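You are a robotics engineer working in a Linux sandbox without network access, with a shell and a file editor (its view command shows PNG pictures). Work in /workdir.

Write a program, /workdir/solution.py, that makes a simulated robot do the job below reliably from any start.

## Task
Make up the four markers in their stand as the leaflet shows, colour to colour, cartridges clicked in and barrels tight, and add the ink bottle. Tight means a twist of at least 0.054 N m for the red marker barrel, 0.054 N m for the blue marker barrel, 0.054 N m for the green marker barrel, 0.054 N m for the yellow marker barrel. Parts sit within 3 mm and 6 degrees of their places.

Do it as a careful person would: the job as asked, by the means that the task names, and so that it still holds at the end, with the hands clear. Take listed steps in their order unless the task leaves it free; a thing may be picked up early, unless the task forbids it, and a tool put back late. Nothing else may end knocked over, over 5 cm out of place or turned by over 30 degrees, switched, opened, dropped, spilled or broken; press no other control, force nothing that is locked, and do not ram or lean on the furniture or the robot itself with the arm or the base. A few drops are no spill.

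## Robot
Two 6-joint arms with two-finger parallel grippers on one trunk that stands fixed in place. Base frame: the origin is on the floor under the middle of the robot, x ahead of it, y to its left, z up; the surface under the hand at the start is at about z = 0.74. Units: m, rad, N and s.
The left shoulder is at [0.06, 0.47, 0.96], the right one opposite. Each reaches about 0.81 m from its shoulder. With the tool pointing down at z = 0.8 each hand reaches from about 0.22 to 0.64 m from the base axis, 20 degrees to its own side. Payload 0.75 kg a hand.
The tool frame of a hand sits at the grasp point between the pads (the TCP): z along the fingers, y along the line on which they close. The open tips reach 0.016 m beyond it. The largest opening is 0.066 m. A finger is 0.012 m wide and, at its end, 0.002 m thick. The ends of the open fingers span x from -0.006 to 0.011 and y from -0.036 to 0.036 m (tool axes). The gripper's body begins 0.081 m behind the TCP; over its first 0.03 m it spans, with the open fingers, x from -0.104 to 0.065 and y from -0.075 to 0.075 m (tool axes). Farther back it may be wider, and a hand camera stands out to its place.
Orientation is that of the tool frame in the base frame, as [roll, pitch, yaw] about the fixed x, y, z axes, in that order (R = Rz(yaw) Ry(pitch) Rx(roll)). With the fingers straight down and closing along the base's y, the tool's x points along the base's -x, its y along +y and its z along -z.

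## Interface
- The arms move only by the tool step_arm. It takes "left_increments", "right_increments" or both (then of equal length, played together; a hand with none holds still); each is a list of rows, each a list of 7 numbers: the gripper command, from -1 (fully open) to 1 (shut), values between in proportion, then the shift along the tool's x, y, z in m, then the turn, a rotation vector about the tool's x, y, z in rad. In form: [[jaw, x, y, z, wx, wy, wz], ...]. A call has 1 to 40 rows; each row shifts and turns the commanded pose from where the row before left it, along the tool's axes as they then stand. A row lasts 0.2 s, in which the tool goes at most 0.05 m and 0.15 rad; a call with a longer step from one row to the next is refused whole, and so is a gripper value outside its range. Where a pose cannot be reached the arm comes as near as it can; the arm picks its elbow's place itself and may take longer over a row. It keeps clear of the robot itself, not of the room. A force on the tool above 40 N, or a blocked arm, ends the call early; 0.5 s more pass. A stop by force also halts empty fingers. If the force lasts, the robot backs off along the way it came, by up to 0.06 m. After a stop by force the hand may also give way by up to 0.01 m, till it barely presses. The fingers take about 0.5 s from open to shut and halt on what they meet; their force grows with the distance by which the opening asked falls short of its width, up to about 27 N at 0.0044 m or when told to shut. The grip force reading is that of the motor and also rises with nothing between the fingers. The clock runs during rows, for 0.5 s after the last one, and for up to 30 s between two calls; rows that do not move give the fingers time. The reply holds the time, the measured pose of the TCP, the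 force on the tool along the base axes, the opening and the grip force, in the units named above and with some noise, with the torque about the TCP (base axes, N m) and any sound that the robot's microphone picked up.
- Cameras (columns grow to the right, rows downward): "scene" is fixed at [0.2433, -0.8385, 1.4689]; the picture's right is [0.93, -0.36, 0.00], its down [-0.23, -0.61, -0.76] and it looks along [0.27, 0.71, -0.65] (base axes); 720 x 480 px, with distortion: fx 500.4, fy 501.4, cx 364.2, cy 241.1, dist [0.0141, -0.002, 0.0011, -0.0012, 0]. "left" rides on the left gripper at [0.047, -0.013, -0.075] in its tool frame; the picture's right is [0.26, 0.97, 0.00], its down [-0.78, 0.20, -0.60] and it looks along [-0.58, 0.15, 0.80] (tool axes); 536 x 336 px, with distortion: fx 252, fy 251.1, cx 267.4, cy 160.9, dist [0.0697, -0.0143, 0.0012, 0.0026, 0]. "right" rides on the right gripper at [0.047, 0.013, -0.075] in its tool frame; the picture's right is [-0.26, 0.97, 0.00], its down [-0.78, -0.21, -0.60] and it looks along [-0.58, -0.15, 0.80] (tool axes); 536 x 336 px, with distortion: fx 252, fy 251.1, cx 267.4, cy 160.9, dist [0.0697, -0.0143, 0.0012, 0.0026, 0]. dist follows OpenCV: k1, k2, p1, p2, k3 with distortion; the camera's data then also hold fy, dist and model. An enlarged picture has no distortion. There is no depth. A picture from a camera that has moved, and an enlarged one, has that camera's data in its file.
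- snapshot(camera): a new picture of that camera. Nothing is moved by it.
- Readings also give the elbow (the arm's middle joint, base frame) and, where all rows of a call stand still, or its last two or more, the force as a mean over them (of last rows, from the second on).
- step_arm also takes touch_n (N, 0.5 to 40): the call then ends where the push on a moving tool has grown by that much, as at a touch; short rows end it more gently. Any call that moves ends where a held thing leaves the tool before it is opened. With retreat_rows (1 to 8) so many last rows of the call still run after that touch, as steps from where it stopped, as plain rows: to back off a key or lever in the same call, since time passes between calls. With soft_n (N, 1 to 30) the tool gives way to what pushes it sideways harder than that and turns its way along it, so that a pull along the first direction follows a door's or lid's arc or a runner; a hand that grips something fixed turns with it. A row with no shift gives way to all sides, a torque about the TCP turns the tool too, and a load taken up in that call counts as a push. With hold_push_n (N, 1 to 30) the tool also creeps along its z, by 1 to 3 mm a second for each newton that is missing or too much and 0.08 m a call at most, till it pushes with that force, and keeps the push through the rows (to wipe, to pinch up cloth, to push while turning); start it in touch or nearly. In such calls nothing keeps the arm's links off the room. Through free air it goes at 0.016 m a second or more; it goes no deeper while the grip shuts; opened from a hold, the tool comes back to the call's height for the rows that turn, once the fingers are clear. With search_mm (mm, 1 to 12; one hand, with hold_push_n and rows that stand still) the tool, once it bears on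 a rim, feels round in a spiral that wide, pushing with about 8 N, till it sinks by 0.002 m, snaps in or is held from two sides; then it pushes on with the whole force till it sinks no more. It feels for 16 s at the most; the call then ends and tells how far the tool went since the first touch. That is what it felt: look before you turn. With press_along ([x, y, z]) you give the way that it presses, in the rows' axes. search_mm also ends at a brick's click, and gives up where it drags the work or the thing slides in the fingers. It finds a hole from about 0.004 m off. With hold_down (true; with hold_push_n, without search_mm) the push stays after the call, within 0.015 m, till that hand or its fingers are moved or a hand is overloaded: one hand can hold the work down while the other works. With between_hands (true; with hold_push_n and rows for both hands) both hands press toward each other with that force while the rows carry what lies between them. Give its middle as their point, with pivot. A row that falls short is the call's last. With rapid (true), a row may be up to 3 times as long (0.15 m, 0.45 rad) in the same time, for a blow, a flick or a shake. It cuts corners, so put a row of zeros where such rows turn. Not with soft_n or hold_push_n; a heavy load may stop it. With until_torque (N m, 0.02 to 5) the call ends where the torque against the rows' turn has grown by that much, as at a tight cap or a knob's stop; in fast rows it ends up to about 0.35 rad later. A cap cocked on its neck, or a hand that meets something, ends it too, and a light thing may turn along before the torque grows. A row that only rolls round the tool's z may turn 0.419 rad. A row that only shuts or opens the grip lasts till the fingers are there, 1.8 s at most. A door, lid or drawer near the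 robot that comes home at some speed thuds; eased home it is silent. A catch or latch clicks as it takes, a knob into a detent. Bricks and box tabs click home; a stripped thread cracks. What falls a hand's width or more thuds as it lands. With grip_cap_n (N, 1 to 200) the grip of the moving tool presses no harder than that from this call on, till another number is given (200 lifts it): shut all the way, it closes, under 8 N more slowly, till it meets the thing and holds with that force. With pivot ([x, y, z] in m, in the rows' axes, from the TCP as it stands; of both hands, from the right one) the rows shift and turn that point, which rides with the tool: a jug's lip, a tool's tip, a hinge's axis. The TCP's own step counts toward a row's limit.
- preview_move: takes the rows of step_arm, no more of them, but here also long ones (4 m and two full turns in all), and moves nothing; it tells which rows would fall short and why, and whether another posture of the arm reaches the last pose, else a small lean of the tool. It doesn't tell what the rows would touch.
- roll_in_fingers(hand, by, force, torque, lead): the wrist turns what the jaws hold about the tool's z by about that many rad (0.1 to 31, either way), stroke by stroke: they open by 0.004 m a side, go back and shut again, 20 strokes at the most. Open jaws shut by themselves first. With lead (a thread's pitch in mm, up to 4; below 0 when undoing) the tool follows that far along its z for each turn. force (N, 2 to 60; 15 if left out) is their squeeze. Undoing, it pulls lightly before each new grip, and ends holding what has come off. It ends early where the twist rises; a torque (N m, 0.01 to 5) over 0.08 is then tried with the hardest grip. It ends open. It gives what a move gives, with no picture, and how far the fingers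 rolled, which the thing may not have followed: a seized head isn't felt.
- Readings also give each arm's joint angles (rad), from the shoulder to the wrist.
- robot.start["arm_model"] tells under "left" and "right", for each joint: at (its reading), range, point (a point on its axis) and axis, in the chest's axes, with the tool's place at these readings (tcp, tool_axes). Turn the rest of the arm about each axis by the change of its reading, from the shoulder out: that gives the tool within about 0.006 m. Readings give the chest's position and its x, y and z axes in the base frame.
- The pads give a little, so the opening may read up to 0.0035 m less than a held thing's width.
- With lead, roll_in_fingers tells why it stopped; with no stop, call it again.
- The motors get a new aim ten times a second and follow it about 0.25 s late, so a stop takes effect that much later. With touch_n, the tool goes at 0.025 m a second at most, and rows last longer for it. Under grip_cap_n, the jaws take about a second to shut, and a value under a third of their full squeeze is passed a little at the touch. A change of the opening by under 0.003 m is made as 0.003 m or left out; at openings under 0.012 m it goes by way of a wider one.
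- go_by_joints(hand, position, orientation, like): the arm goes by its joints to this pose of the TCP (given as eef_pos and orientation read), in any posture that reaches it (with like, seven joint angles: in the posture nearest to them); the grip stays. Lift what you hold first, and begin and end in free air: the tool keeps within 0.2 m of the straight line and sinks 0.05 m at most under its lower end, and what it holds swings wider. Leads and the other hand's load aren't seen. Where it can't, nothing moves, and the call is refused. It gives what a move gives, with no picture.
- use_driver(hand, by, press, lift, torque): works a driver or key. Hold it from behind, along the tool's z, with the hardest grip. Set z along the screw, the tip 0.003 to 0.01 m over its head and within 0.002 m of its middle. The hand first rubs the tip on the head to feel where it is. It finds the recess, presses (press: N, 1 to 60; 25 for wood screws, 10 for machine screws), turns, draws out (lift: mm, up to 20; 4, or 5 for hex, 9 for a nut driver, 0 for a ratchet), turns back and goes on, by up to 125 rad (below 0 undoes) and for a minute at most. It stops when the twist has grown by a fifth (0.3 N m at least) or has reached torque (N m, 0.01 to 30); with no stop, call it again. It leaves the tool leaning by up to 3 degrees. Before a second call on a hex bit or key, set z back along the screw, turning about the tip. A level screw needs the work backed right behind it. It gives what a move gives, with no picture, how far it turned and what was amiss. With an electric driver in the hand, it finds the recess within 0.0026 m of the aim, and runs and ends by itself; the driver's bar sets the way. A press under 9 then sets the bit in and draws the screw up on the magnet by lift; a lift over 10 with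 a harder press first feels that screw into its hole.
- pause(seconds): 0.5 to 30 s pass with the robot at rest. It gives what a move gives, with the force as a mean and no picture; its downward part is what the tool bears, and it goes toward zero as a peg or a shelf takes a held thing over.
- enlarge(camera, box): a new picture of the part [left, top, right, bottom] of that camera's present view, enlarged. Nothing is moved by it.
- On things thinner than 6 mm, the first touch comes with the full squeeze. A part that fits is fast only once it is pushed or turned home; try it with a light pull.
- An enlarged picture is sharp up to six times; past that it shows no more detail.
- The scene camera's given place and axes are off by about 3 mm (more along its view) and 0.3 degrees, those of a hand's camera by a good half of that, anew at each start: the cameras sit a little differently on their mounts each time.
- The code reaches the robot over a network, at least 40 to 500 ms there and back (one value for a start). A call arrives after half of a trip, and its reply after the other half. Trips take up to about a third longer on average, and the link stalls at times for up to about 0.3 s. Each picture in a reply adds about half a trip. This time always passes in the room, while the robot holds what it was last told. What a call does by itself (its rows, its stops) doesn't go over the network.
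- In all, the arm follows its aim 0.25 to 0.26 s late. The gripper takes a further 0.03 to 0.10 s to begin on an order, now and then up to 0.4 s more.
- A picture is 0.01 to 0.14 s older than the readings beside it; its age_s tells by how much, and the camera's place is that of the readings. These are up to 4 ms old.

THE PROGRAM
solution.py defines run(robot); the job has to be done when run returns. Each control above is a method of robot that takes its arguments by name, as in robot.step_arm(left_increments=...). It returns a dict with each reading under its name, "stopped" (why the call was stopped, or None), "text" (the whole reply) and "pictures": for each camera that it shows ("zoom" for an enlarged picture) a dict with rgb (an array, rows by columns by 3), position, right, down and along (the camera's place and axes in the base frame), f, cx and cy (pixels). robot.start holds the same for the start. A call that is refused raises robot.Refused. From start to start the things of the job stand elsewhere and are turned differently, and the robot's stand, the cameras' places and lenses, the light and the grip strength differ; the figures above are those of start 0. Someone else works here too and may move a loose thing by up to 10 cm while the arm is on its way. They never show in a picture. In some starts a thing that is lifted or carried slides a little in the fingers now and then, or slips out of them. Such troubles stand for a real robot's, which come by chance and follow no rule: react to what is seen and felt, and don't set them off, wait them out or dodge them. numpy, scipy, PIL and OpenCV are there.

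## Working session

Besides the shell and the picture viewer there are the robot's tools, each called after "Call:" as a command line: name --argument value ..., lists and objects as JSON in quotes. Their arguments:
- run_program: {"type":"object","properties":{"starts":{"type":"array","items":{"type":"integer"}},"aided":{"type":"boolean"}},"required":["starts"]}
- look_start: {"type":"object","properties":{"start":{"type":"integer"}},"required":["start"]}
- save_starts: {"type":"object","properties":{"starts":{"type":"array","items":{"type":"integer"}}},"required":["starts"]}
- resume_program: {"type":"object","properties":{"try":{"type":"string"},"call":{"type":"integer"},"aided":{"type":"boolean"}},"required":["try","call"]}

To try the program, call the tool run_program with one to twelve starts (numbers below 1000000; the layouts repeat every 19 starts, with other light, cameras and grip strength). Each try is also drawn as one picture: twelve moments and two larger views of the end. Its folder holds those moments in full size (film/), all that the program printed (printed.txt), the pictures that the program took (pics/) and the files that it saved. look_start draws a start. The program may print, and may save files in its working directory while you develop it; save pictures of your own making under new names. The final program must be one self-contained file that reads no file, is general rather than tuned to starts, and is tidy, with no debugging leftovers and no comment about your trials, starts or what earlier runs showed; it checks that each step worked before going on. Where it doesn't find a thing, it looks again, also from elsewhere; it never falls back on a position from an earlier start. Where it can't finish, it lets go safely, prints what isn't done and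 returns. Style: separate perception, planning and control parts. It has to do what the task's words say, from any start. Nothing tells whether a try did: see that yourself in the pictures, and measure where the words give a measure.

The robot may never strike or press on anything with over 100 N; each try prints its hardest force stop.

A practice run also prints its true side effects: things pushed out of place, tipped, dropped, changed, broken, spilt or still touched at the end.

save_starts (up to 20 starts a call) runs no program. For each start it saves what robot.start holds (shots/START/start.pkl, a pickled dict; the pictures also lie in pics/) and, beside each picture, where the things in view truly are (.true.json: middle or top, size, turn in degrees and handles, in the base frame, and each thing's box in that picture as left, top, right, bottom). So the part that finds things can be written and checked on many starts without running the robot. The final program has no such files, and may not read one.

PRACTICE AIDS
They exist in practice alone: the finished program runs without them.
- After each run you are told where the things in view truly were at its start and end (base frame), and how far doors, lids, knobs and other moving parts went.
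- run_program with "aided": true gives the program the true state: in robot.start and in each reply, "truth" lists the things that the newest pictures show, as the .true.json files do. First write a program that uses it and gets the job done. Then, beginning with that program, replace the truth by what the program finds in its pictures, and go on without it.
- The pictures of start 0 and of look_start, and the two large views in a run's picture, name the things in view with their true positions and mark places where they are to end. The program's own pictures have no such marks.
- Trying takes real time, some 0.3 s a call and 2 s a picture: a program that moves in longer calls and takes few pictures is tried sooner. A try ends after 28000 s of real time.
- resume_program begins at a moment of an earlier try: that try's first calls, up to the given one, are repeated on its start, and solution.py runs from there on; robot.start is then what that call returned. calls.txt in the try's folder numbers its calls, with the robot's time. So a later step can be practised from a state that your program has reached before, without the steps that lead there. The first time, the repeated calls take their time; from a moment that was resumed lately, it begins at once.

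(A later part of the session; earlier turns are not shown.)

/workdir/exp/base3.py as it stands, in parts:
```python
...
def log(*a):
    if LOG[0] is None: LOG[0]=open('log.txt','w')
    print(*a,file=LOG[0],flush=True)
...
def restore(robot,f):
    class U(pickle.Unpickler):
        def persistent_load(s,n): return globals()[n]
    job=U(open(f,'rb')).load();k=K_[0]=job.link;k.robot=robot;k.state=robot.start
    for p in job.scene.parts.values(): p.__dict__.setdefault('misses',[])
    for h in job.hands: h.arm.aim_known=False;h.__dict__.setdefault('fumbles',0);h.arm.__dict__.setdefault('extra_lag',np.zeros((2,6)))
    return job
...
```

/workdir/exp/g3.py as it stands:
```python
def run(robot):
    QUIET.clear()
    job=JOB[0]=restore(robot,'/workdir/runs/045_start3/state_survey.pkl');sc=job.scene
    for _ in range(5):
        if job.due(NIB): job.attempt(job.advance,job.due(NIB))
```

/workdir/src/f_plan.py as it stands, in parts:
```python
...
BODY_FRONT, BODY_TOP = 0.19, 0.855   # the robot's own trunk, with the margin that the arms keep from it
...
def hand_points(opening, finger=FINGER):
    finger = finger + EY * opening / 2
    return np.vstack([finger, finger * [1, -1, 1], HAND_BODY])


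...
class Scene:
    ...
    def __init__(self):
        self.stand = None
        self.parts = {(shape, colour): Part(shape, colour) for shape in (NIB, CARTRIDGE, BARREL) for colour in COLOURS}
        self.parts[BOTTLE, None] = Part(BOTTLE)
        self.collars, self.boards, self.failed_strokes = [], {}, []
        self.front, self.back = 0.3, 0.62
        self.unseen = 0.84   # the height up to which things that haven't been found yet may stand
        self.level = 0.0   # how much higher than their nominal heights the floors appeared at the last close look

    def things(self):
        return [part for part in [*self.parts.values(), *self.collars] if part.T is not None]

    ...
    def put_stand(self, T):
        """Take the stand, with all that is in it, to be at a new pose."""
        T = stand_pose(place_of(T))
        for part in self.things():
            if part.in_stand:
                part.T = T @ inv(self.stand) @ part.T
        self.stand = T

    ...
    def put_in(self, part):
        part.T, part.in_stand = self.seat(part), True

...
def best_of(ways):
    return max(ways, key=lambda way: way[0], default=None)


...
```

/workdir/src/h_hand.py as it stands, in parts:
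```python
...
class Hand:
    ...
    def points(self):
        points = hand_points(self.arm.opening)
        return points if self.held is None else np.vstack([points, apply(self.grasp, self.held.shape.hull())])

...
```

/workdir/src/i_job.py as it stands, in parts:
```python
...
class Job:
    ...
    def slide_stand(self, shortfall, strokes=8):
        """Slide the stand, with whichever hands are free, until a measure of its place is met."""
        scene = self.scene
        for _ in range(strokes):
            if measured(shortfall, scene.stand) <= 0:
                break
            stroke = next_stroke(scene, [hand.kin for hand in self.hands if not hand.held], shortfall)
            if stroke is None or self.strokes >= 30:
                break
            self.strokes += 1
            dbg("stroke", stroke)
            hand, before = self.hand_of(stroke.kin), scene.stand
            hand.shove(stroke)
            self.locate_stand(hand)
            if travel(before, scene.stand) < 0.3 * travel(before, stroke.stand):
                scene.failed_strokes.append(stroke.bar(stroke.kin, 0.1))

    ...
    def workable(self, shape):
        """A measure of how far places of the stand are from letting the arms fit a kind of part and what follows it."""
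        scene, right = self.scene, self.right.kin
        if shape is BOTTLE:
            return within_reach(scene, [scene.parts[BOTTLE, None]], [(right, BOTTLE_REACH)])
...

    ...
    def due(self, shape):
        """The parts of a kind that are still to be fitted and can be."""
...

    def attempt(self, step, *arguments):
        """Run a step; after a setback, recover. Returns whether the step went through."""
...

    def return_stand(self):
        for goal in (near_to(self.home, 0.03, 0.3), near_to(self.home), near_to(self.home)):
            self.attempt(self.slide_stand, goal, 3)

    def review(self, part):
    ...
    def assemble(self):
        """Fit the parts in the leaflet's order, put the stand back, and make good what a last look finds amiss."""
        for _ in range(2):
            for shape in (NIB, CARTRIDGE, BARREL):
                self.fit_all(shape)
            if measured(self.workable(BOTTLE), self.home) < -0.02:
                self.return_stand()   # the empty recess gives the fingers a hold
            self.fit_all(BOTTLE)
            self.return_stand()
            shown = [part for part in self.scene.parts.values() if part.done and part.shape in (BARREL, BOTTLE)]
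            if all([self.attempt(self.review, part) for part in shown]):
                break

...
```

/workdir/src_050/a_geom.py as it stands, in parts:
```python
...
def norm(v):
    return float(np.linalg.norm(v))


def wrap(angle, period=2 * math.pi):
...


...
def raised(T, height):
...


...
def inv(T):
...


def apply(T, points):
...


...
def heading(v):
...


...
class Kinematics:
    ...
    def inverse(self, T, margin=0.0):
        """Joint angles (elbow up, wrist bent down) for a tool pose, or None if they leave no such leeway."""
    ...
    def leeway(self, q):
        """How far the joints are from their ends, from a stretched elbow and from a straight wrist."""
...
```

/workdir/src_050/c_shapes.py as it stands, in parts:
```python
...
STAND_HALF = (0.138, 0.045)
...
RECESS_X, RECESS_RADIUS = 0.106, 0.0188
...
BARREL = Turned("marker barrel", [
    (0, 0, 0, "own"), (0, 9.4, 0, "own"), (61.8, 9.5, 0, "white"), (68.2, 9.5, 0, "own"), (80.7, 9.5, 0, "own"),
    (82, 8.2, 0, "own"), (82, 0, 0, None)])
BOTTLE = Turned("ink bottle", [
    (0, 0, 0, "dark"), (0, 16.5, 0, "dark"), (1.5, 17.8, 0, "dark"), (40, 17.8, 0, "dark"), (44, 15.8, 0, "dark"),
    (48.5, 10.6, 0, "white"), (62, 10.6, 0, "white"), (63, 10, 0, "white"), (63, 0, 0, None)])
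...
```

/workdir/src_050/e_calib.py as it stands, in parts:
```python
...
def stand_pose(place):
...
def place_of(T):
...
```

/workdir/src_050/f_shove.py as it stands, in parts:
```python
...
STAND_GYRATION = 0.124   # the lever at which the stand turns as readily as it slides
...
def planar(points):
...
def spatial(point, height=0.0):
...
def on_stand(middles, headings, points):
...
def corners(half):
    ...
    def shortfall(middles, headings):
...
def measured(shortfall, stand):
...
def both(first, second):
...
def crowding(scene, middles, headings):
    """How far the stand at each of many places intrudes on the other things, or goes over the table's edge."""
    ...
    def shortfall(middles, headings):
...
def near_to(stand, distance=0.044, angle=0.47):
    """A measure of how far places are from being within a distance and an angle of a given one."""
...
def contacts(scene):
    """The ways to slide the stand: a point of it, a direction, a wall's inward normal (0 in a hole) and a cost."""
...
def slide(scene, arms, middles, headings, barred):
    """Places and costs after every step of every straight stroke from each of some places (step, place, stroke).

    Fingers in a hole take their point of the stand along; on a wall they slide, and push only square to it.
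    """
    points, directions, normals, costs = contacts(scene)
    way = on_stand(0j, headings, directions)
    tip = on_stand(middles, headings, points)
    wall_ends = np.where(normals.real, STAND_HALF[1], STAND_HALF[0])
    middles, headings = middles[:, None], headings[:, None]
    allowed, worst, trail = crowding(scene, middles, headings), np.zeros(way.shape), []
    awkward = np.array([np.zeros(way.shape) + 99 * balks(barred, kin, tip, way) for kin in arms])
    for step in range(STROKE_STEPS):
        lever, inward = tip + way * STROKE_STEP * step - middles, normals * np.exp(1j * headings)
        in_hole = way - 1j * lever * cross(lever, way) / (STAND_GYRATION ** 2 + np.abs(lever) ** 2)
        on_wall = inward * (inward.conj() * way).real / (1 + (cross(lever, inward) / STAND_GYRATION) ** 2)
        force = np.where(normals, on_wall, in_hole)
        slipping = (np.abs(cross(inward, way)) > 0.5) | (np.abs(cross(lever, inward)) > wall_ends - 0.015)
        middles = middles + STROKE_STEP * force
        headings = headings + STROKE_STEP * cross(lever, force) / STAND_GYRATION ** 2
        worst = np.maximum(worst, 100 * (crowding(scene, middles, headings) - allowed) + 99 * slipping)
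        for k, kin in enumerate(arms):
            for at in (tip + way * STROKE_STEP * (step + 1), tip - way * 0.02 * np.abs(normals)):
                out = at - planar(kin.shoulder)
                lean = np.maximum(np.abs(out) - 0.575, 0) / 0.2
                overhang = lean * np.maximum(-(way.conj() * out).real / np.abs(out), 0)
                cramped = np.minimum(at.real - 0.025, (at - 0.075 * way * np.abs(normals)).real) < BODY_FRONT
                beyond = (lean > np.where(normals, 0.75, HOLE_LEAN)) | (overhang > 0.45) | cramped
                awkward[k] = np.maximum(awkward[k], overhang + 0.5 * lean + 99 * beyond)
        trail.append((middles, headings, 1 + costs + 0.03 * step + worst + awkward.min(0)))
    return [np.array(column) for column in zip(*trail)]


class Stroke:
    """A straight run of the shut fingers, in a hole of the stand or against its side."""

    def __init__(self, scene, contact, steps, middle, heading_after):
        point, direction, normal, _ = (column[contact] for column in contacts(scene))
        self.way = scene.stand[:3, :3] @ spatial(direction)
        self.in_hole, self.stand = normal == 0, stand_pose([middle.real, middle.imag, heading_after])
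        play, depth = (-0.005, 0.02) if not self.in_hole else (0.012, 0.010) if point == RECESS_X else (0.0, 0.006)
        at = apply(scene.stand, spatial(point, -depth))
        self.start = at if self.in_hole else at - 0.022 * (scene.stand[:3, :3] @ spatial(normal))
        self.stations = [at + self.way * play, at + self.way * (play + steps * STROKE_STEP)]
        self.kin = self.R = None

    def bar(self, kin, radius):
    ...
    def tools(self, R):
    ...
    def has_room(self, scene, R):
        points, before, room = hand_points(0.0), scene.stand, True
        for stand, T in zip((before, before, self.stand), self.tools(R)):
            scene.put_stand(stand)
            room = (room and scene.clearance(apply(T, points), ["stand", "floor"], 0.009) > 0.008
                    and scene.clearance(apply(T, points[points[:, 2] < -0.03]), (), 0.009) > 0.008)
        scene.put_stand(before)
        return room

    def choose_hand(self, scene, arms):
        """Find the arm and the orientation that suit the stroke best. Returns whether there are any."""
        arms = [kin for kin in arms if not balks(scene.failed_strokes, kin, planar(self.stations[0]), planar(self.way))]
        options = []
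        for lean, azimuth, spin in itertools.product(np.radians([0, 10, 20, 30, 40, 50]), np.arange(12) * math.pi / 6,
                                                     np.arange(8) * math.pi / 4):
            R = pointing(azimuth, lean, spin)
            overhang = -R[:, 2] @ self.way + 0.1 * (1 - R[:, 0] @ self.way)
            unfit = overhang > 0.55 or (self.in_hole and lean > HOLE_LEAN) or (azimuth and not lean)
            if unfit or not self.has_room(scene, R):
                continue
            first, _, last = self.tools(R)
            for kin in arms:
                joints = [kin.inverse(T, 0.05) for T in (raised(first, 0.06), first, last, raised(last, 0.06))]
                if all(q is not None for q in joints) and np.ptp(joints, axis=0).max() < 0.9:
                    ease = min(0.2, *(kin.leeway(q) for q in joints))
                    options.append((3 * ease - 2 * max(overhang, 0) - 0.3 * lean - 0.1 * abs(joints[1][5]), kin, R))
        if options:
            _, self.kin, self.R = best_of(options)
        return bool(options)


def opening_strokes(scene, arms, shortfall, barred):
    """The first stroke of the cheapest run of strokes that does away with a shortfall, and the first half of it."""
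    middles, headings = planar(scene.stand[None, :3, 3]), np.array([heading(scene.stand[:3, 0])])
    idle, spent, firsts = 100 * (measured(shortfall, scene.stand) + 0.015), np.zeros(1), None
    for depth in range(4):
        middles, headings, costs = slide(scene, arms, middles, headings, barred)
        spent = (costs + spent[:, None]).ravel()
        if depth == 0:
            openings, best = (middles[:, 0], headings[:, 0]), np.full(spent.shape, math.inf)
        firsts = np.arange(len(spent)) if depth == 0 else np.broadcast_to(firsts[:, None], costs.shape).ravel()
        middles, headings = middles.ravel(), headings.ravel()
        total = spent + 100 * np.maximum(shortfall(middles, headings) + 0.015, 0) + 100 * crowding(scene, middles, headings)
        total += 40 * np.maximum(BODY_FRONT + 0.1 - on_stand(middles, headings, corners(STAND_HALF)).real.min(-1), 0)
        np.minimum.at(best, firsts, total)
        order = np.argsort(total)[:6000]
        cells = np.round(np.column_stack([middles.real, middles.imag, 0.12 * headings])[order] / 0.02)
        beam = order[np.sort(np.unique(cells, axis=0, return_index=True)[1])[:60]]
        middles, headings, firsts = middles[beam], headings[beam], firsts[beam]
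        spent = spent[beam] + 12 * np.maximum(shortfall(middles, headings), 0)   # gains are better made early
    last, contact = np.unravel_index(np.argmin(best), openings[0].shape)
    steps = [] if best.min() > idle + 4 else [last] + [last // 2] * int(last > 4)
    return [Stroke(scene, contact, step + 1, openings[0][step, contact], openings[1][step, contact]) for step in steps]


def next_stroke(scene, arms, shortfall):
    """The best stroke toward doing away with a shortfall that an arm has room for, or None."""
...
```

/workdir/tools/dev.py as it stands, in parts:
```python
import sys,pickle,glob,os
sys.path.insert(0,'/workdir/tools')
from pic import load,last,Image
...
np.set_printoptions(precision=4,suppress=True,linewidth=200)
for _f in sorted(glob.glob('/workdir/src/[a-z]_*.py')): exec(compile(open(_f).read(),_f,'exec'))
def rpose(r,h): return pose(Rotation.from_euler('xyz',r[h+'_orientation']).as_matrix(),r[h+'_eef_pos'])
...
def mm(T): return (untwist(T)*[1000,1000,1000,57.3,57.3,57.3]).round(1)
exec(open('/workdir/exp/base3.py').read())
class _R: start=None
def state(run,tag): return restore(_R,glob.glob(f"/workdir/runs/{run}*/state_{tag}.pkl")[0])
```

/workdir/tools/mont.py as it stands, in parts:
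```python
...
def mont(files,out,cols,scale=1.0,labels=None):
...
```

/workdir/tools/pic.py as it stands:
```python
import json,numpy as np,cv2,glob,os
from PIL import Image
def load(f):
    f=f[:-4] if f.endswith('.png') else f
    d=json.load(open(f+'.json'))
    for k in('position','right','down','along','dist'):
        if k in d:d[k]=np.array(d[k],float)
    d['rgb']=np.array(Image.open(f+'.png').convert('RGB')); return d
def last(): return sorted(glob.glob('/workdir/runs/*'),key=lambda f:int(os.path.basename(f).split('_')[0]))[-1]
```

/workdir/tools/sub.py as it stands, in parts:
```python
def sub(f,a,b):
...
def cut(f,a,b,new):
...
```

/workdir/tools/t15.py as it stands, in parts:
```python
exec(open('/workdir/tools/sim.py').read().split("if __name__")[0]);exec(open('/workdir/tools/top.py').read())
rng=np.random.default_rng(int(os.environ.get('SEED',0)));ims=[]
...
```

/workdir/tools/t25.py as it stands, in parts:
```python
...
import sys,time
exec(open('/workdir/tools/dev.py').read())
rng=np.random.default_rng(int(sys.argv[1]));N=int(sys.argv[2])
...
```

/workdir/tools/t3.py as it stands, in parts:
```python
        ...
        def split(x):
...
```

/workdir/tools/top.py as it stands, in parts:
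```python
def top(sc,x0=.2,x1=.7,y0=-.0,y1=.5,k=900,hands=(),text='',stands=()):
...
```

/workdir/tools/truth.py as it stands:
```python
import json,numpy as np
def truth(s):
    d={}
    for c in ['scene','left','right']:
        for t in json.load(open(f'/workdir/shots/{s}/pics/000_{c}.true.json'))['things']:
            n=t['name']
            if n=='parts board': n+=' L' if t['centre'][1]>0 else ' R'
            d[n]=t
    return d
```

```bash
cd /workdir && cat > tools/t29.py <<'E'
import sys,os
SRC=os.environ.get('SRC','src')
exec(open('/workdir/tools/dev.py').read().replace('/workdir/src/','/workdir/'+SRC+'/'))
import time
def dbg(*a): pass
runs={}
for d in sorted(glob.glob('/workdir/runs/04[58]_start*')+glob.glob('/workdir/runs/050_start*')):
    if os.path.exists(d+'/state_survey.pkl'): runs[int(d.split('start')[1])%19]=d
sel=[int(a) for a in sys.argv[2:]] or sorted(runs)
tot=0;bad=0
for s in sel:
  for seed in range(*eval(sys.argv[1])):
    rng=np.random.default_rng(seed*100+s)
    job=restore(_R,runs[s]+'/state_survey.pkl');sc=job.scene;log=[];t0=time.time()
    for k,v in dict(trail=[]).items(): sc.__dict__.setdefault(k,v)
    def shove(st):
        n=norm(st.stations[1]-st.stations[0]);p=apply(inv(sc.stand),st.stations[0])
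        log.append(f"{'L' if st.kin is job.arms[0] else 'R'}{('c' if p[0]>0 else 'r') if st.in_hole else 's'}{n*1000:.0f}")
        a,b=place_of(sc.stand),place_of(st.stand);d=b-a;d[2]=wrap(d[2]);share=max(0.2,1+(rng.normal(-.003,.003))/n)
        sc.put_stand(stand_pose(a+d*share+rng.normal(0,1,3)*[.001+.05*n,.001+.05*n,.005+.6*n]))
    class H: pass
    H.shove=staticmethod(shove)
    job.hand_of=lambda kin:H;job.locate_stand=lambda hand=None:None;job.review=lambda p:None
    def fit_all(shape):
        for p in job.due(shape):
            for _ in range(2): job.slide_stand(job.workable(shape))
            m=measured(job.workable(shape),sc.stand)
            if m>0: log.append(f'SHORT{m*1000:.0f}')
            sc.put_in(p);p.done=True
        if shape in(BARREL,BOTTLE): log.append('|')
    job.fit_all=fit_all
    job.attempt=lambda step,*a:(step(*a),True)[1]
    job.assemble()
    c=place_of(inv(job.home)@sc.stand);dd,da=norm(c[:2])*1000,abs(math.degrees(c[2]));f=dd>48 or da>29 or any('SHORT' in x for x in log)
    tot+=job.strokes;bad+=f
    print(s,seed,*log,f'-> {dd:.0f}mm {da:.0f}deg','BAD' if f else '',f'{time.time()-t0:.0f}s',flush=True)
print('strokes',tot,'bad',bad)
E
(SRC=src_050 timeout 570 python3 tools/t29.py 0,2 0 1 2 3 4 5 6 7 8 > /tmp/a0.txt 2>&1 & SRC=src_050 timeout 570 python3 tools/t29.py 0,2 9 10 11 12 13 14 15 16 17 18 > /tmp/a1.txt 2>&1; wait); cat /tmp/a0.txt /tmp/a1.txt
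```

```text
0 0 Lr137 | Ls100 Rs75 | -> 12mm 9deg  4s
0 1 Lr137 | Ls100 Rs62 | -> 18mm 7deg  5s
1 0 Ls88 Ls88 Rc38 | | Rs88 Rs87 -> 15mm 10deg  14s
1 1 Ls88 Ls100 Rc25 | | Rs87 Rs100 -> 7mm 13deg  14s
2 0 Lr75 | Rc62 | -> 11mm 12deg  2s
2 1 Lr75 | Rs63 | -> 17mm 5deg  3s
3 0 Rr63 | | Rs62 -> 21mm 7deg  3s
3 1 Rr63 | | Rs50 -> 19mm 6deg  3s
4 0 Rc138 Ls12 Rr25 | Rc138 | -> 8mm 12deg  7s
4 1 Rc138 Lc25 | Rc138 | -> 19mm 6deg  4s
5 0 Rc162 Rc13 Rs138 Rc37 | Rc112 Ls150 Rc63 | -> 12mm 8deg  11s
5 1 Rc162 Rr38 Rc13 Rc12 Rc13 Rc12 Rs12 Rc13 Rc12 Rc13 Rc12 Rc12 Rc12 Rc13 Rc12 Rc13 SHORT16 Rc13 Rc12 Rc12 Rs12 Rc12 Rs13 Rs13 Rs12 Rs13 Rc13 Rs12 Rc13 Rs12 Rc12 SHORT20 SHORT20 SHORT20 SHORT20 SHORT20 SHORT20 SHORT20 SHORT20 SHORT20 SHORT20 SHORT20 | | -> 150mm 0deg BAD 99s
6 0 Rr138 Ls75 Rr50 Ls75 | | Rs88 Rs125 Ls88 -> 1mm 12deg  21s
6 1 Rr138 Ls162 | | Rs175 Ls150 Rs38 -> 17mm 9deg  8s
7 0 Rs137 Rc88 Rr50 | Rs138 Rs75 Rs87 | -> 24mm 15deg  17s
7 1 Rs137 Rc138 Rs88 | Rs150 Rs50 Ls38 | -> 20mm 15deg  18s
8 0 Lr88 | Rs75 | -> 27mm 6deg  3s
8 1 Lr88 | Rc50 Rs50 | -> 13mm 9deg  4s
strokes 97 bad 1
9 0 Rc38 | | -> 28mm 3deg  2s
9 1 Rc38 | Rc25 | -> 12mm 6deg  2s
10 0 Lc100 | | Rs25 Rs12 Rs12 Rs25 Rs25 Ls50 Rs12 Rs13 Rs13 -> 47mm 29deg BAD 34s
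10 1 Lc100 | | Rs25 Rs12 Rs12 Ls12 Ls138 -> 11mm 2deg  24s
11 0 Rc175 Rr175 Rc62 | Rc87 Ls175 | -> 20mm 13deg  11s
11 1 Rc175 Rs175 Lr62 | Rc88 Rc88 Ls175 | Ls37 -> 25mm 17deg  15s
12 0 Rr150 Rr137 | Rs162 Rs62 Rs88 | -> 25mm 12deg  11s
12 1 Rr150 Rr150 Rs25 | Rs175 Rs138 Rs25 | -> 8mm 0deg  12s
13 0 Rc125 | Rc75 Rc63 | -> 12mm 4deg  3s
13 1 Rc125 Rc88 | Rc88 Rc62 Rc38 | Rs37 -> 20mm 12deg  8s
14 0 Ls150 | | Rs137 -> 23mm 5deg  4s
14 1 Ls150 | | Rs150 -> 11mm 5deg  4s
15 0 Rs175 | Rs175 | -> 13mm 12deg  3s
15 1 Rs175 | Rs175 Rs25 | -> 16mm 4deg  4s
16 0 Rr175 | | Rs88 Rs112 -> 18mm 13deg  8s
16 1 Rr175 | | Rs100 Rs125 -> 14mm 14deg  8s
17 0 Ls63 Rr75 Ls75 | | Rs138 Rs38 -> 10mm 8deg  12s
17 1 Ls63 Rr75 Ls62 | | Rs125 Rs50 -> 23mm 3deg  12s
18 0 Lc150 Rs88 | | Rs50 Ls138 -> 17mm 7deg  10s
18 1 Lc150 Rs88 | | Ls150 Rs100 -> 8mm 13deg  10s
strokes 84 bad 1
```

```bash
cd /workdir && python3 - <<'E'
exec(open('/workdir/tools/sub.py').read())
sub('src/f_shove.py','''def opening_strokes(scene, arms, shortfall, barred):
    """The first stroke of the cheapest run of strokes that does away with a shortfall, and the first half of it."""''','''def revisits(trail, middles, headings):
    """How many of the stand's earlier poses lie close to each of many places."""
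    return sum(np.hypot(np.abs(middles - planar(T[:3, 3])), STAND_GYRATION * wrap(headings - heading(T[:3, 0]))) < 0.018
               for T in trail)


def opening_strokes(scene, arms, shortfall, barred):
    """The first stroke of the cheapest run of strokes that does away with a shortfall, and the first half of it."""''')
sub('src/f_shove.py','''        spent = (costs + spent[:, None]).ravel()
''','''        spent = (costs + 1.5 * revisits(scene.trail, middles, headings) + spent[:, None]).ravel()
''')
sub('src/f_plan.py','''        self.collars, self.boards, self.failed_strokes = [], {}, []
''','''        self.collars, self.boards, self.failed_strokes = [], {}, []
        self.trail = []   # where the stand has been on its way to the present goal
''')
sub('src/i_job.py','''            if measured(shortfall, scene.stand) <= 0:
                break
            stroke = next_stroke(scene, [hand.kin for hand in self.hands if not hand.held], shortfall)
            if stroke is None or self.strokes >= 30:
                break
''','''            if measured(shortfall, scene.stand) <= 0:
                scene.trail = []
                break
            free = [hand.kin for hand in self.hands if not hand.held]
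            stroke = next_stroke(scene, free, shortfall) if self.strokes < 40 else None
            if stroke is None:
                break
''')
sub('src/i_job.py','''            hand.shove(stroke)
''','''            scene.trail.append(before)
            hand.shove(stroke)
''')
sub('src/i_job.py','''    def return_stand(self):
        for goal in (near_to(self.home, 0.03, 0.3), near_to(self.home), near_to(self.home)):
            self.attempt(self.slide_stand, goal, 3)
''','''    def return_stand(self, condition=None):
        """Slide the stand back to where it stood, as far as a further measure of its place allows."""
        for goal in (near_to(self.home, 0.03, 0.3), near_to(self.home), near_to(self.home)):
            self.attempt(self.slide_stand, both(goal, condition or goal), 3)
''')
sub('src/i_job.py','''            if measured(self.workable(BOTTLE), self.home) < -0.02:
                self.return_stand()   # the empty recess gives the fingers a hold
''','''            if self.due(BOTTLE) and measured(self.workable(BOTTLE), self.home) < 0.02:
                self.return_stand(self.workable(BOTTLE))   # the empty recess gives the fingers a hold
''')
sub('exp/base3.py',"    for h in job.hands: h.arm.aim_known","    job.scene.__dict__.setdefault('trail',[])\n    for h in job.hands: h.arm.aim_known")
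E
grep -n "def wrap" -A3 src/a_geom.py
(timeout 570 python3 tools/t29.py 0,12 5 > /tmp/a0.txt 2>&1 & timeout 570 python3 tools/t29.py 0,6 10 7 1 3 > /tmp/a1.txt 2>&1; wait); cat /tmp/a0.txt /tmp/a1.txt
```

```text
34:def wrap(angle, period=2 * math.pi):
35-    return (angle + period / 2) % period - period / 2
36-
37-
5 0 Rc162 Rc13 Rs138 Rc37 | Rc112 Ls150 Rc63 | -> 12mm 8deg  12s
5 1 Rc162 Rr38 Rc13 Rc12 Rr25 Rr125 Rc50 Rs100 | Rc75 Rs75 Ls138 Ls50 Rc50 | -> 2mm 17deg  26s
5 2 Rc162 Rr162 Lr50 | Rc50 Rs138 Ls138 Rc100 | -> 6mm 14deg  14s
5 3 Rc162 Rc25 Rr125 Rc38 | Rc88 Rs162 Rc125 | Rs25 -> 25mm 17deg  11s
5 4 Rc162 Rs175 | Ls125 Rs175 Rc63 | Ls38 -> 6mm 10deg  9s
5 5 Rc162 Rs25 Rc12 Rc38 Rs25 Rs12 Rc50 Rs12 Rc13 Rc62 Rs12 Rc25 Rc12 Rc25 Rc112 Rr50 SHORT22 Ls12 Ls13 Lc25 Lc38 Ls25 Ls12 Lc25 Rs75 | Rs137 Rc138 Rs88 Rs75 | -> 19mm 15deg BAD 75s
5 6 Rc162 Rc12 Rs25 Rc13 Rc13 Rc13 Rc25 Rs25 Rc12 Rc38 Rs13 Rc62 Rc25 Rc13 Rs50 Rc150 SHORT18 Ls12 Lc25 Lc12 Ls25 Lc12 Lc25 Rs88 Rs88 | Rs175 Lc75 Rs87 Rs62 Rc88 | Rs62 -> 10mm 9deg BAD 65s
5 7 Rc162 Rs38 Rc12 Rc13 Rs25 Rc25 Rs12 Rc25 Rc12 Rc25 Rc175 Rr50 | Rs138 Rc138 | -> 13mm 5deg  25s
5 8 Rc162 Rc12 Rs138 Rr75 | Ls175 Rc138 Ls50 | -> 18mm 11deg  12s
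5 9 Rc162 Rs138 Rs75 | Rc75 Rs138 Ls175 Rc88 | -> 26mm 14deg  18s
5 10 Rc162 Rc13 Rs138 Rc38 | Rc100 Rs150 Rc112 | -> 3mm 11deg  10s
5 11 Rc162 Rs138 | Rc113 Ls162 Rc75 | -> 9mm 8deg  7s
strokes 139 bad 2
10 0 Lc100 | Lc75 | -> 19mm 8deg  3s
10 1 Lc100 | Lc88 | -> 14mm 6deg  2s
10 2 Lc100 | Lc88 | -> 12mm 11deg  2s
10 3 Lc100 | Lc100 | -> 10mm 0deg  3s
10 4 Lc100 | Lc100 | -> 13mm 11deg  2s
10 5 Lc100 | Lc87 | -> 15mm 1deg  2s
7 0 Rs137 Rc88 Rr50 | Rs138 Rs75 Rs87 | -> 24mm 15deg  18s
7 1 Rs137 Rc138 Rs88 | Rs150 Rs50 Ls38 | -> 20mm 15deg  17s
7 2 Rs137 Rc100 Rs50 | Rs137 Rs50 Rs38 Rs38 Rs88 Rs75 Rs50 Rs13 Rs38 | Rs13 Rs25 Rs25 Rs75 Ls50 -> 37mm 25deg  91s
7 3 Rs137 Rc112 Rs62 Rs13 | Rs162 Rs12 Rs25 Ls38 | Rs88 Rs100 -> 9mm 11deg  39s
7 4 Rs137 Rc88 Rr37 Rs13 | Rs150 Rs12 Rs13 | Ls25 Rs12 Rs63 Rs50 -> 5mm 15deg  43s
7 5 Rs137 Rs112 Rs75 | Rs150 Rs50 Rs25 Rs25 Rs25 Rs88 Rs38 Rs88 Rs38 | Rs62 Rs25 Rs38 Rs75 Ls62 Rs25 -> 40mm 24deg  99s
1 0 Ls88 Ls88 Rc38 | | Rs88 Rs87 -> 15mm 10deg  14s
1 1 Ls88 Ls100 Rc25 | | Rs87 Rs100 -> 7mm 13deg  14s
1 2 Ls88 Ls75 Rc25 | | Rs162 -> 22mm 5deg  11s
1 3 Ls88 Ls75 Rc13 | | Rs88 Rs87 -> 2mm 10deg  13s
1 4 Ls88 Ls88 Rc37 | | Rs88 Rs75 -> 24mm 15deg  14s
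1 5 Ls88 Ls88 Rc37 | | Rs88 Rs88 -> 12mm 7deg  14s
3 0 Rr63 | Rs50 Rs63 | -> 6mm 1deg  7s
3 1 Rr63 | Rs50 | -> 19mm 6deg  3s
3 2 Rr63 | Rs37 | -> 16mm 7deg  3s
3 3 Rr63 | Rs50 | -> 22mm 4deg  3s
3 4 Rr63 | Rs50 | -> 21mm 4deg  3s
3 5 Rr63 | Rs62 | -> 14mm 1deg  3s
strokes 122 bad 0
```

```bash
cd /workdir && cat tools/top.py && python3 - <<'E'
exec(open('/workdir/tools/dev.py').read());exec(open('/workdir/tools/top.py').read())
ims=[]
for run,pl in(('050_start43',[0.425,-0.145,-2.53]),('050_start45',[0.52,-0.173,1.27])):
    job=state(run,'survey');sc=job.scene;home=sc.stand;sc.put_stand(stand_pose(pl))
    print(sc.front,sc.back,{k:place_of(v) for k,v in sc.boards.items()},place_of(home))
    ims.append(top(sc,.15,.75,-.55,.35,700,text=run,stands=[(home,(0,0,0))]))
mont(ims,'v/a.png',2,1)
E
```

```text
def top(sc,x0=.2,x1=.7,y0=-.0,y1=.5,k=900,hands=(),text='',stands=()):
    im=np.full((int((x1-x0)*k),int((y1-y0)*k),3),245,np.uint8)
    def px(P): P=np.asarray(P);return np.round(np.stack([(y1-P[...,1])*k,(x1-P[...,0])*k],-1)*8).astype(np.int32)
    def box(T,h,c,th=-1):
        q=px(apply(T,[[a*h[0],b*h[1],0] for a,b in((1,1),(1,-1),(-1,-1),(-1,1))]))
        cv2.fillConvexPoly(im,q,c,cv2.LINE_AA,3) if th<0 else cv2.polylines(im,[q],True,c,th,cv2.LINE_AA,3)
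    for B in sc.boards.values(): box(B,BOARD_HALF,(200,215,235))
    for x in(sc.front,sc.back): cv2.line(im,tuple(px([x,y0])//8),tuple(px([x,y1])//8),(120,120,120),1)
    if sc.stand is not None:
        box(sc.stand,STAND_HALF,(190,150,100));cv2.circle(im,tuple(px(apply(sc.stand,[RECESS_X,0,0]))//8),int(.018*k),(90,60,30),-1)
    for S,c in stands: box(S,STAND_HALF,c,1)
    C=dict(red=(220,30,30),blue=(30,70,220),green=(20,150,60),yellow=(220,190,0))
    for p in sc.things():
        for lo,hi,r in p.shape.cylinders:
            P=apply(p.T,np.vstack([ring(16)*r+EZ*lo,ring(16)*r+EZ*hi]));cv2.fillConvexPoly(im,cv2.convexHull(px(P)),C.get(p.colour,(110,90,60)),cv2.LINE_AA,3)
    for P in hands:
        for q in px(P[P[:,2]<.79])//8: cv2.circle(im,tuple(q),1,(0,0,0),-1)
    cv2.putText(im,text,(3,14),0,.5,(0,0,0));return im
0.29600000000000015 0.7307425079556242 {-1.0: array([ 0.5102, -0.3825, -0.172 ]), 1.0: array([0.5107, 0.2405, 0.0576])} [ 0.5388 -0.0308 -2.7562]
0.30000000000000016 0.7287724486197849 {-1.0: array([ 0.505 , -0.5053, -0.1379]), 1.0: array([0.5088, 0.1554, 0.082 ])} [ 0.475  -0.1582  1.6264]
```

View /workdir/v/a.png

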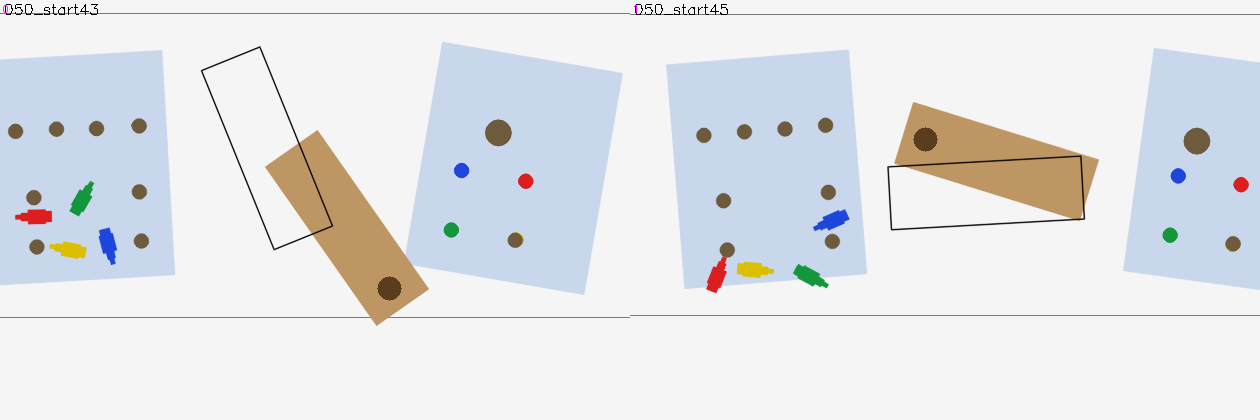

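```bash
cd /workdir && python3 - <<'E'
exec(open('/workdir/tools/sub.py').read())
sub('src/f_shove.py','''def opening_strokes(scene, arms, shortfall, barred):''','''def cost_of_missing(shortfall):
    """What it costs, in strokes, to leave the stand with a shortfall or with little to spare."""
    return 100 * np.maximum(shortfall + 0.015, 0) + 10 * np.clip(shortfall / 0.005 + 1, 0, 1)


def opening_strokes(scene, arms, shortfall, barred):''')
sub('src/f_shove.py','idle, spent, firsts = 100 * (measured(shortfall, scene.stand) + 0.015), np.zeros(1), None','idle, spent, firsts = cost_of_missing(measured(shortfall, scene.stand)), np.zeros(1), None')
sub('src/f_shove.py','total = spent + 100 * np.maximum(shortfall(middles, headings) + 0.015, 0) + 100 * crowding(scene, middles, headings)','total = spent + cost_of_missing(shortfall(middles, headings)) + 100 * crowding(scene, middles, headings)')
sub('src/f_shove.py','best.min() > idle + 4','best.min() > idle + 3')
E
(timeout 570 python3 tools/t29.py 0,12 5 > /tmp/a0.txt 2>&1 & timeout 570 python3 tools/t29.py 0,8 7 > /tmp/a1.txt 2>&1; wait); cat /tmp/a0.txt /tmp/a1.txt
```

```text
5 0 Rc162 Rs175 | Ls88 Rs150 Ls38 | -> 15mm 8deg  10s
5 1 Rc162 Rs150 Lr75 | Ls138 Rs137 Ls38 | -> 28mm 16deg  15s
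5 2 Rc162 Rs138 Rs75 | Rs162 Ls75 Rc163 Rc75 | Ls25 -> 26mm 11deg  15s
5 3 Rc162 Rs175 | Ls138 Rs162 Ls63 | -> 9mm 8deg  9s
5 4 Rc162 Rs162 Rs50 | Ls162 Rc138 Ls100 | -> 19mm 11deg  14s
5 5 Rc162 Rs162 Rc50 | Rc100 Rs150 Rc100 | Ls38 -> 10mm 7deg  11s
5 6 Rc162 Rs175 | Rs162 Rc163 | -> 21mm 1deg  7s
5 7 Rc162 Rs175 | Ls88 Rs138 Ls100 | Rs50 -> 13mm 11deg  16s
5 8 Rc162 Rs125 | Rc112 Ls175 Rc88 | -> 10mm 10deg  9s
5 9 Rc162 Rr163 Rr50 | Rc75 Rs75 Ls175 Rc88 | -> 17mm 17deg  17s
5 10 Rc162 Rs138 | Rs88 Rs162 Rc113 | -> 14mm 10deg  10s
5 11 Rc162 Rs162 | Rc75 Ls175 Rc112 | -> 12mm 7deg  9s
strokes 69 bad 0
7 0 Rr175 | Rs150 Rs50 Rs63 | -> 5mm 7deg  14s
7 1 Rr175 | Rs150 | -> 25mm 11deg  5s
7 2 Rr175 | Rs50 Rs138 Rs25 Rs50 | Rs25 Rs25 Rs50 Rs25 Rs25 Ls12 Rs12 Rs50 Rs12 -> 102mm 13deg BAD 85s
7 3 Rr175 | Rs138 | -> 23mm 14deg  5s
7 4 Rr175 | Rs175 Rs113 Rs125 | -> 10mm 8deg  18s
7 5 Rr175 | Rs87 Ls62 | -> 9mm 12deg  5s
7 6 Rr175 | Rs50 Rs125 | -> 21mm 8deg  7s
7 7 Rr175 Rc138 | Rs175 Rs100 Rs125 | -> 24mm 1deg  12s
strokes 37 bad 1
```

```bash
cd /workdir && python3 - <<'E'
s=open('tools/t29.py').read()
s=s.replace("        a,b=place_of(sc.stand)","        if os.environ.get('V'): ims.append(top(sc,.2,.7,-.5,.15,480,text=log[-1],stands=[(job.home,(0,0,0)),(st.stand,(255,0,0))],hands=[np.linspace(*st.stations,30)]))\n        a,b=place_of(sc.stand)")
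s=s.replace("import time\n","import time\nexec(open('/workdir/tools/top.py').read());ims=[]\n")
s+="if ims: mont(ims,'v/a.png',5,1)\n"
open('tools/t29.py','w').write(s)
E
V=1 python3 tools/t29.py 2,3 7
```

```text
7 2 Rr175 | Rs50 Rs138 Rs25 Rs50 | Rs25 Rs25 Rs50 Rs25 Rs25 Ls12 Rs12 Rs50 Rs12 -> 102mm 13deg BAD 89s
strokes 14 bad 1
```

View /workdir/v/a.png

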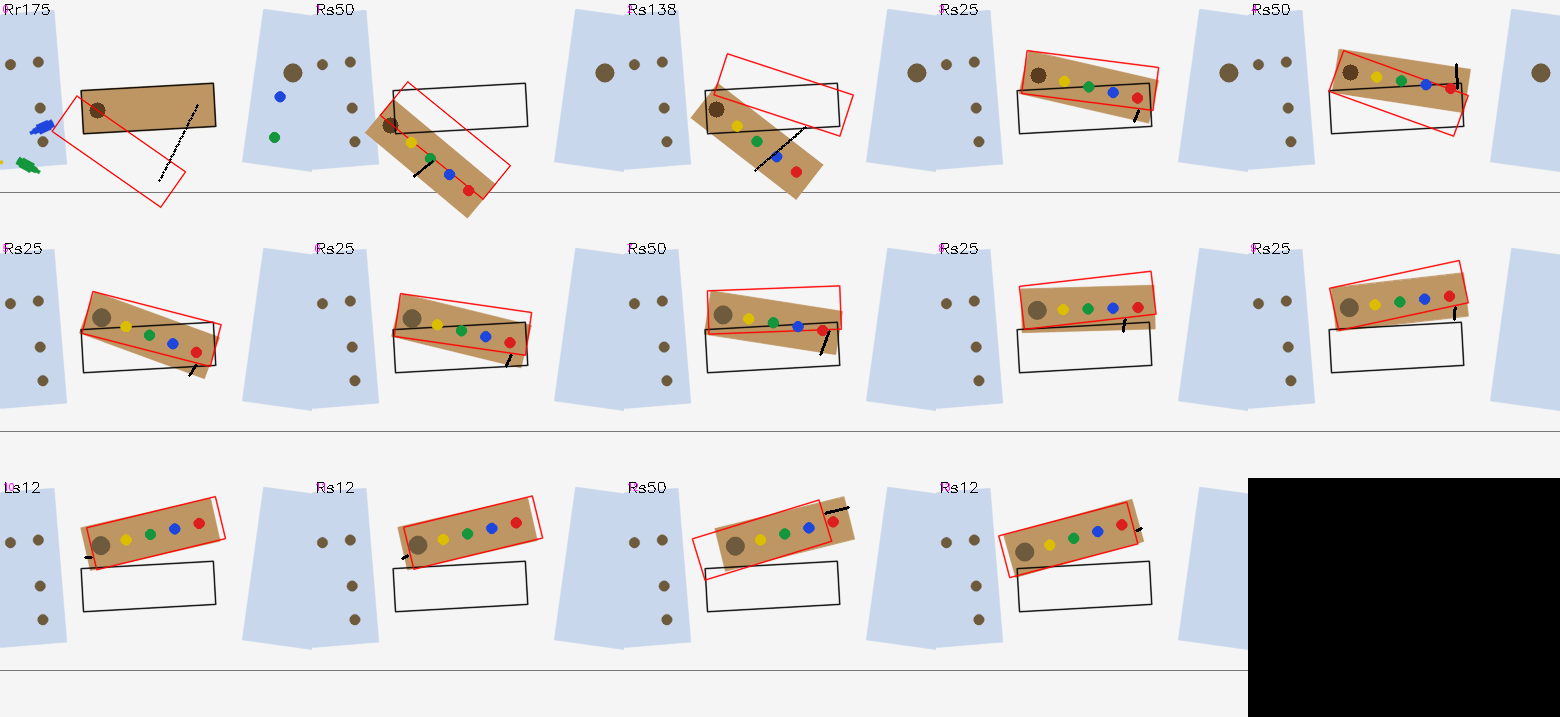

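```bash
cd /workdir && python3 - <<'E'
exec(open('/workdir/tools/sub.py').read())
cut('src/f_shove.py','def cost_of_missing(shortfall):',None,'''def cost_of_ending(scene, shortfall, middles, headings):
    """What it costs, in strokes, to leave the stand at each of many places: short of its goal, crowded or by the trunk."""
    missing, nearest = shortfall(middles, headings), on_stand(middles, headings, corners(STAND_HALF)).real.min(-1)
    return (100 * np.maximum(missing + 0.015, 0) + 10 * np.clip(missing / 0.005 + 1, 0, 1)
            + 100 * crowding(scene, middles, headings) + 40 * np.maximum(BODY_FRONT + 0.1 - nearest, 0))


def cheapest_run(scene, arms, shortfall, barred):
    """The run of up to four strokes that best does away with a shortfall; it is empty if none is worth making."""
    middles, headings = planar(scene.stand[None, :3, 3]), np.array([heading(scene.stand[:3, 0])])
    lowest, best, spent, runs = cost_of_ending(scene, shortfall, middles, headings)[0], [], np.zeros(1), [[]]
    for _ in range(4):
        middles, headings, costs = slide(scene, arms, middles, headings, barred)
        spent = (costs + 1.5 * revisits(scene.trail, middles, headings) + spent[:, None]).ravel()
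        middles, headings = middles.ravel(), headings.ravel()
        total = spent + cost_of_ending(scene, shortfall, middles, headings)
        order = np.argsort(total)[:6000]
        cells = np.round(np.column_stack([middles.real, middles.imag, 0.12 * headings])[order] / 0.02)
        beam = order[np.sort(np.unique(cells, axis=0, return_index=True)[1])[:60]]
        middles, headings = middles[beam], headings[beam]
        runs = [runs[earlier] + [(contact, step + 1, stand_pose([middle.real, middle.imag, turn]))]
                for step, earlier, contact, middle, turn in zip(*np.unravel_index(beam, costs.shape), middles, headings)]
        if total[beam[0]] < lowest:
            lowest, best = total[beam[0]], runs[0]
        spent = spent[beam] + 12 * np.maximum(shortfall(middles, headings), 0)   # gains are better made early
    befores = [scene.stand] + [after for _, _, after in best]
    return [Stroke(scene, before, *leg) for before, leg in zip(befores, best)]


def next_stroke(scene, arms, shortfall):
    """The first stroke of the best run toward doing away with a shortfall that the arms have room for, or None."""
    barred, fallback = list(scene.failed_strokes), None
    for _ in range(20):
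        run = cheapest_run(scene, arms, shortfall, barred)
        blocked = next((stroke for stroke in run if not stroke.choose_hand(scene, arms)), None)
        if blocked is None:
            return run[0] if run else fallback
        if run[0].kin and measured(shortfall, run[0].stand) < measured(shortfall, scene.stand) - 0.01:
            fallback = fallback or run[0]
        barred += [blocked.bar(kin, 0.045) for kin in arms]
    return fallback
''')
sub('src/f_shove.py','''    def __init__(self, scene, contact, steps, middle, heading_after):
        point, direction, normal, _ = (column[contact] for column in contacts(scene))
        self.way = scene.stand[:3, :3] @ spatial(direction)
        self.in_hole, self.stand = normal == 0, stand_pose([middle.real, middle.imag, heading_after])
''','''    def __init__(self, scene, before, contact, steps, after):
        point, direction, normal, _ = (column[contact] for column in contacts(scene))
        self.way = before[:3, :3] @ spatial(direction)
        self.in_hole, self.before, self.stand = normal == 0, before, after
''')
sub('src/f_shove.py','''        at = apply(scene.stand, spatial(point, -depth))
        self.start = at if self.in_hole else at - 0.022 * (scene.stand[:3, :3] @ spatial(normal))
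''','''        at = apply(before, spatial(point, -depth))
        self.start = at if self.in_hole else at - 0.022 * (before[:3, :3] @ spatial(normal))
''')
sub('src/f_shove.py','''        points, before, room = hand_points(0.0), scene.stand, True
        for stand, T in zip((before, before, self.stand), self.tools(R)):
''','''        points, present, room = hand_points(0.0), scene.stand, True
        for stand, T in zip((self.before, self.before, self.stand), self.tools(R)):
''')
sub('src/f_shove.py','''        scene.put_stand(before)
        return room
''','''        scene.put_stand(present)
        return room
''')
sub('src/f_shove.py','''            if unfit or not self.has_room(scene, R):
                continue
            first, _, last = self.tools(R)
            for kin in arms:
                joints = [kin.inverse(T, 0.05) for T in (raised(first, 0.06), first, last, raised(last, 0.06))]
                if all(q is not None for q in joints) and np.ptp(joints, axis=0).max() < 0.9:
                    ease = min(0.2, *(kin.leeway(q) for q in joints))
                    options.append((3 * ease - 2 * max(overhang, 0) - 0.3 * lean - 0.1 * abs(joints[1][5]), kin, R))
        if options:
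            _, self.kin, self.R = best_of(options)
        return bool(options)
''','''            first, _, last = self.tools(R)
            for kin in [] if unfit else arms:
                joints = [kin.inverse(T, 0.05) for T in (raised(first, 0.06), first, last, raised(last, 0.06))]
                if all(q is not None for q in joints) and np.ptp(joints, axis=0).max() < 0.9:
                    ease = min(0.2, *(kin.leeway(q) for q in joints))
                    options.append((3 * ease - 2 * max(overhang, 0) - 0.3 * lean - 0.1 * abs(joints[1][5]), kin, R))
        options.sort(key=lambda option: -option[0])
        self.kin, self.R = next(((kin, R) for _, kin, R in options if self.has_room(scene, R)), (None, None))
        return self.kin is not None
''')
sub('src/f_shove.py','''    wall_ends = np.where(normals.real, STAND_HALF[1], STAND_HALF[0])
''','''    wall_ends = np.where(normals.real, STAND_HALF[1], STAND_HALF[0])
    tall = any(part.in_stand and part.shape is BARREL for part in scene.things())
    headroom = np.where(tall & (normals != 0) & (points.real < RECESS_X), 0.0, 0.45)   # for leaning over the stand
''')
sub('src/f_shove.py','(overhang > 0.45) | cramped','(overhang > headroom) | cramped')
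E
(timeout 570 python3 tools/t29.py 0,3 0 1 2 3 4 5 6 8 9 10 > /tmp/a0.txt 2>&1 & timeout 570 python3 tools/t29.py 0,3 7 11 12 13 14 15 16 17 18 > /tmp/a1.txt 2>&1; wait); cat /tmp/a0.txt /tmp/a1.txt
```

```text
0 0 Lr137 | Ls100 Rs75 | -> 12mm 9deg  2s
0 1 Lr137 | Ls100 Rs62 | -> 18mm 7deg  2s
0 2 Lr137 | Ls100 Rs63 | -> 9mm 1deg  2s
1 0 Ls162 Rr63 | | Rs162 Rs25 -> 13mm 4deg  3s
1 1 Ls162 Rr38 Rc12 | | Rs150 Rs50 Rs63 -> 12mm 8deg  4s
1 2 Ls162 Rc62 | | Rs150 Ls37 -> 9mm 4deg  3s
2 0 Lr75 | Rc62 | -> 11mm 12deg  1s
2 1 Lr75 | Rs63 | -> 17mm 5deg  1s
2 2 Lr75 | Rc62 | -> 25mm 14deg  2s
3 0 Rr63 | Ls12 Rs63 | -> 23mm 8deg  7s
3 1 Rr63 | Rs50 | -> 19mm 6deg  1s
3 2 Rr63 | Rs37 | -> 16mm 7deg  1s
4 0 Rc138 Rc75 | Rc100 | -> 26mm 14deg  2s
4 1 Rc138 Lc25 | Rc138 | -> 19mm 6deg  2s
4 2 Rc138 Rc88 | Rc112 Rc38 | -> 18mm 16deg  6s
5 0 Rc162 Rs175 | Ls88 Rs150 Ls38 | -> 15mm 8deg  3s
5 1 Rc162 Rs150 Lr75 | Ls138 Rs137 Ls38 | -> 28mm 16deg  5s
5 2 Rc162 Rs138 Rs75 | Rs162 Rc100 Ls87 Rc62 | Rs50 -> 11mm 10deg  4s
6 0 Rr112 Rs112 Rr25 | | Rs88 Rs113 -> 19mm 2deg  5s
6 1 Rr112 Rs100 | | Rs62 Rs112 -> 14mm 11deg  4s
6 2 Rr112 Rs125 Rr50 | | Rs75 Rs38 Rs125 Ls25 -> 32mm 18deg  7s
8 0 Lr88 | Rs75 | -> 27mm 6deg  1s
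8 1 Lr88 | Rc50 Rs50 | -> 16mm 10deg  2s
8 2 Lr88 | Rs75 Rc37 | -> 12mm 4deg  1s
9 0 Rc38 | | -> 28mm 3deg  0s
9 1 Rc38 | Rc25 | -> 12mm 6deg  1s
9 2 Rc38 | Rc25 | -> 18mm 4deg  1s
10 0 Lc100 | Lc75 | -> 19mm 8deg  1s
10 1 Lc100 | Lc88 | -> 14mm 6deg  1s
10 2 Lc100 | Lc88 | -> 12mm 11deg  1s
strokes 100 bad 0
7 0 Rr175 | Rs50 Rs125 | -> 16mm 6deg  4s
7 1 Rr175 | Ls75 Rs100 | -> 25mm 2deg  4s
7 2 Rr175 | Rs150 Rs75 Rs100 | Rs75 Rs113 -> 13mm 3deg  13s
11 0 Rc163 Rr175 Rc37 | Rc150 Ls175 | -> 20mm 17deg  4s
11 1 Rc163 Rr175 Lr37 | Rc112 Rs138 Rs50 | Rs50 -> 13mm 16deg  10s
11 2 Rc163 Rs175 Rc87 | Rs75 Ls175 | -> 26mm 11deg  4s
12 0 Rr150 Rr137 | Rs138 Rs50 Rs138 | -> 16mm 4deg  6s
12 1 Rr150 Rr150 Rs25 | Rs175 Rs138 Rs25 | -> 8mm 2deg  4s
12 2 Rr150 Rr113 | Rs175 Rs87 | -> 15mm 13deg  2s
13 0 Rc125 | Rc100 Rs50 | -> 15mm 5deg  2s
13 1 Rc125 Rc88 | Rc150 Rs63 | -> 8mm 13deg  2s
13 2 Rc125 | Rc87 Rs50 | -> 16mm 8deg  2s
14 0 Ls150 | Rs138 Rs75 Ls62 | -> 22mm 7deg  2s
14 1 Ls150 | Rs150 | -> 21mm 3deg  1s
14 2 Ls150 | Rs138 | -> 17mm 2deg  1s
15 0 Rs175 | Rs175 | -> 13mm 12deg  1s
15 1 Rs175 | Rs175 Rs25 | -> 16mm 4deg  1s
15 2 Rs175 | Rs163 Rc50 | -> 11mm 5deg  1s
16 0 Rr175 | | Rs88 Rs113 -> 13mm 13deg  2s
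16 1 Rr175 | | Rs100 Rs125 -> 14mm 14deg  2s
16 2 Rr175 Lc25 | | Rs100 Rs75 -> 19mm 9deg  2s
17 0 Ls100 Rr100 | | Rs125 Rs63 -> 11mm 2deg  3s
17 1 Ls100 Rr88 | | Rs125 Rs62 -> 14mm 3deg  4s
17 2 Ls100 Rr88 | | Rs137 Ls50 -> 16mm 8deg  4s
18 0 Lc150 Rs88 | | Rs50 Ls138 -> 17mm 7deg  4s
18 1 Lc150 Rs88 | | Ls150 Rs100 -> 8mm 13deg  4s
18 2 Lc150 Rs62 | | Rs137 Rs38 -> 15mm 3deg  2s
strokes 104 bad 0
```

```bash
cd /workdir && python3 - <<'E'
s=open('tools/t29.py').read()
s=s.replace("    def shove(st):","""    if os.environ.get('RANDOM_PLACE'):
        mid=(sc.boards[1][1,3]+sc.boards[-1][1,3])/2;cx=sc.boards[1][0,3]
        while True:
            m,h=np.array([cx+rng.uniform(-.06,.13)+1j*(mid+rng.uniform(-.08,.1))]),np.array([rng.uniform(-np.pi,np.pi)])
            if crowding(sc,m,h)[0]==0 and m.real[0]<.6 and on_stand(m,h,corners(STAND_HALF)).real.min()>sc.front+.02: break
        sc.put_stand(stand_pose([m.real[0],m.imag[0],h[0]]));job.home=sc.stand;log.append(str(place_of(sc.stand).round(2)))
    def shove(st):""")
open('tools/t29.py','w').write(s)
E
(timeout 570 python3 tools/t29.py 3,12 > /tmp/a0.txt 2>&1 & RANDOM_PLACE=1 timeout 570 python3 tools/t29.py 0,8 > /tmp/a1.txt 2>&1; wait); wc -l /tmp/a0.txt /tmp/a1.txt; grep -h "BAD\|strokes" /tmp/a0.txt /tmp/a1.txt; awk 'NF>17' /tmp/a0.txt | head
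```

```text
  172 /tmp/a0.txt
  153 /tmp/a1.txt
  325 total
strokes 592 bad 0
strokes 607 bad 0
```

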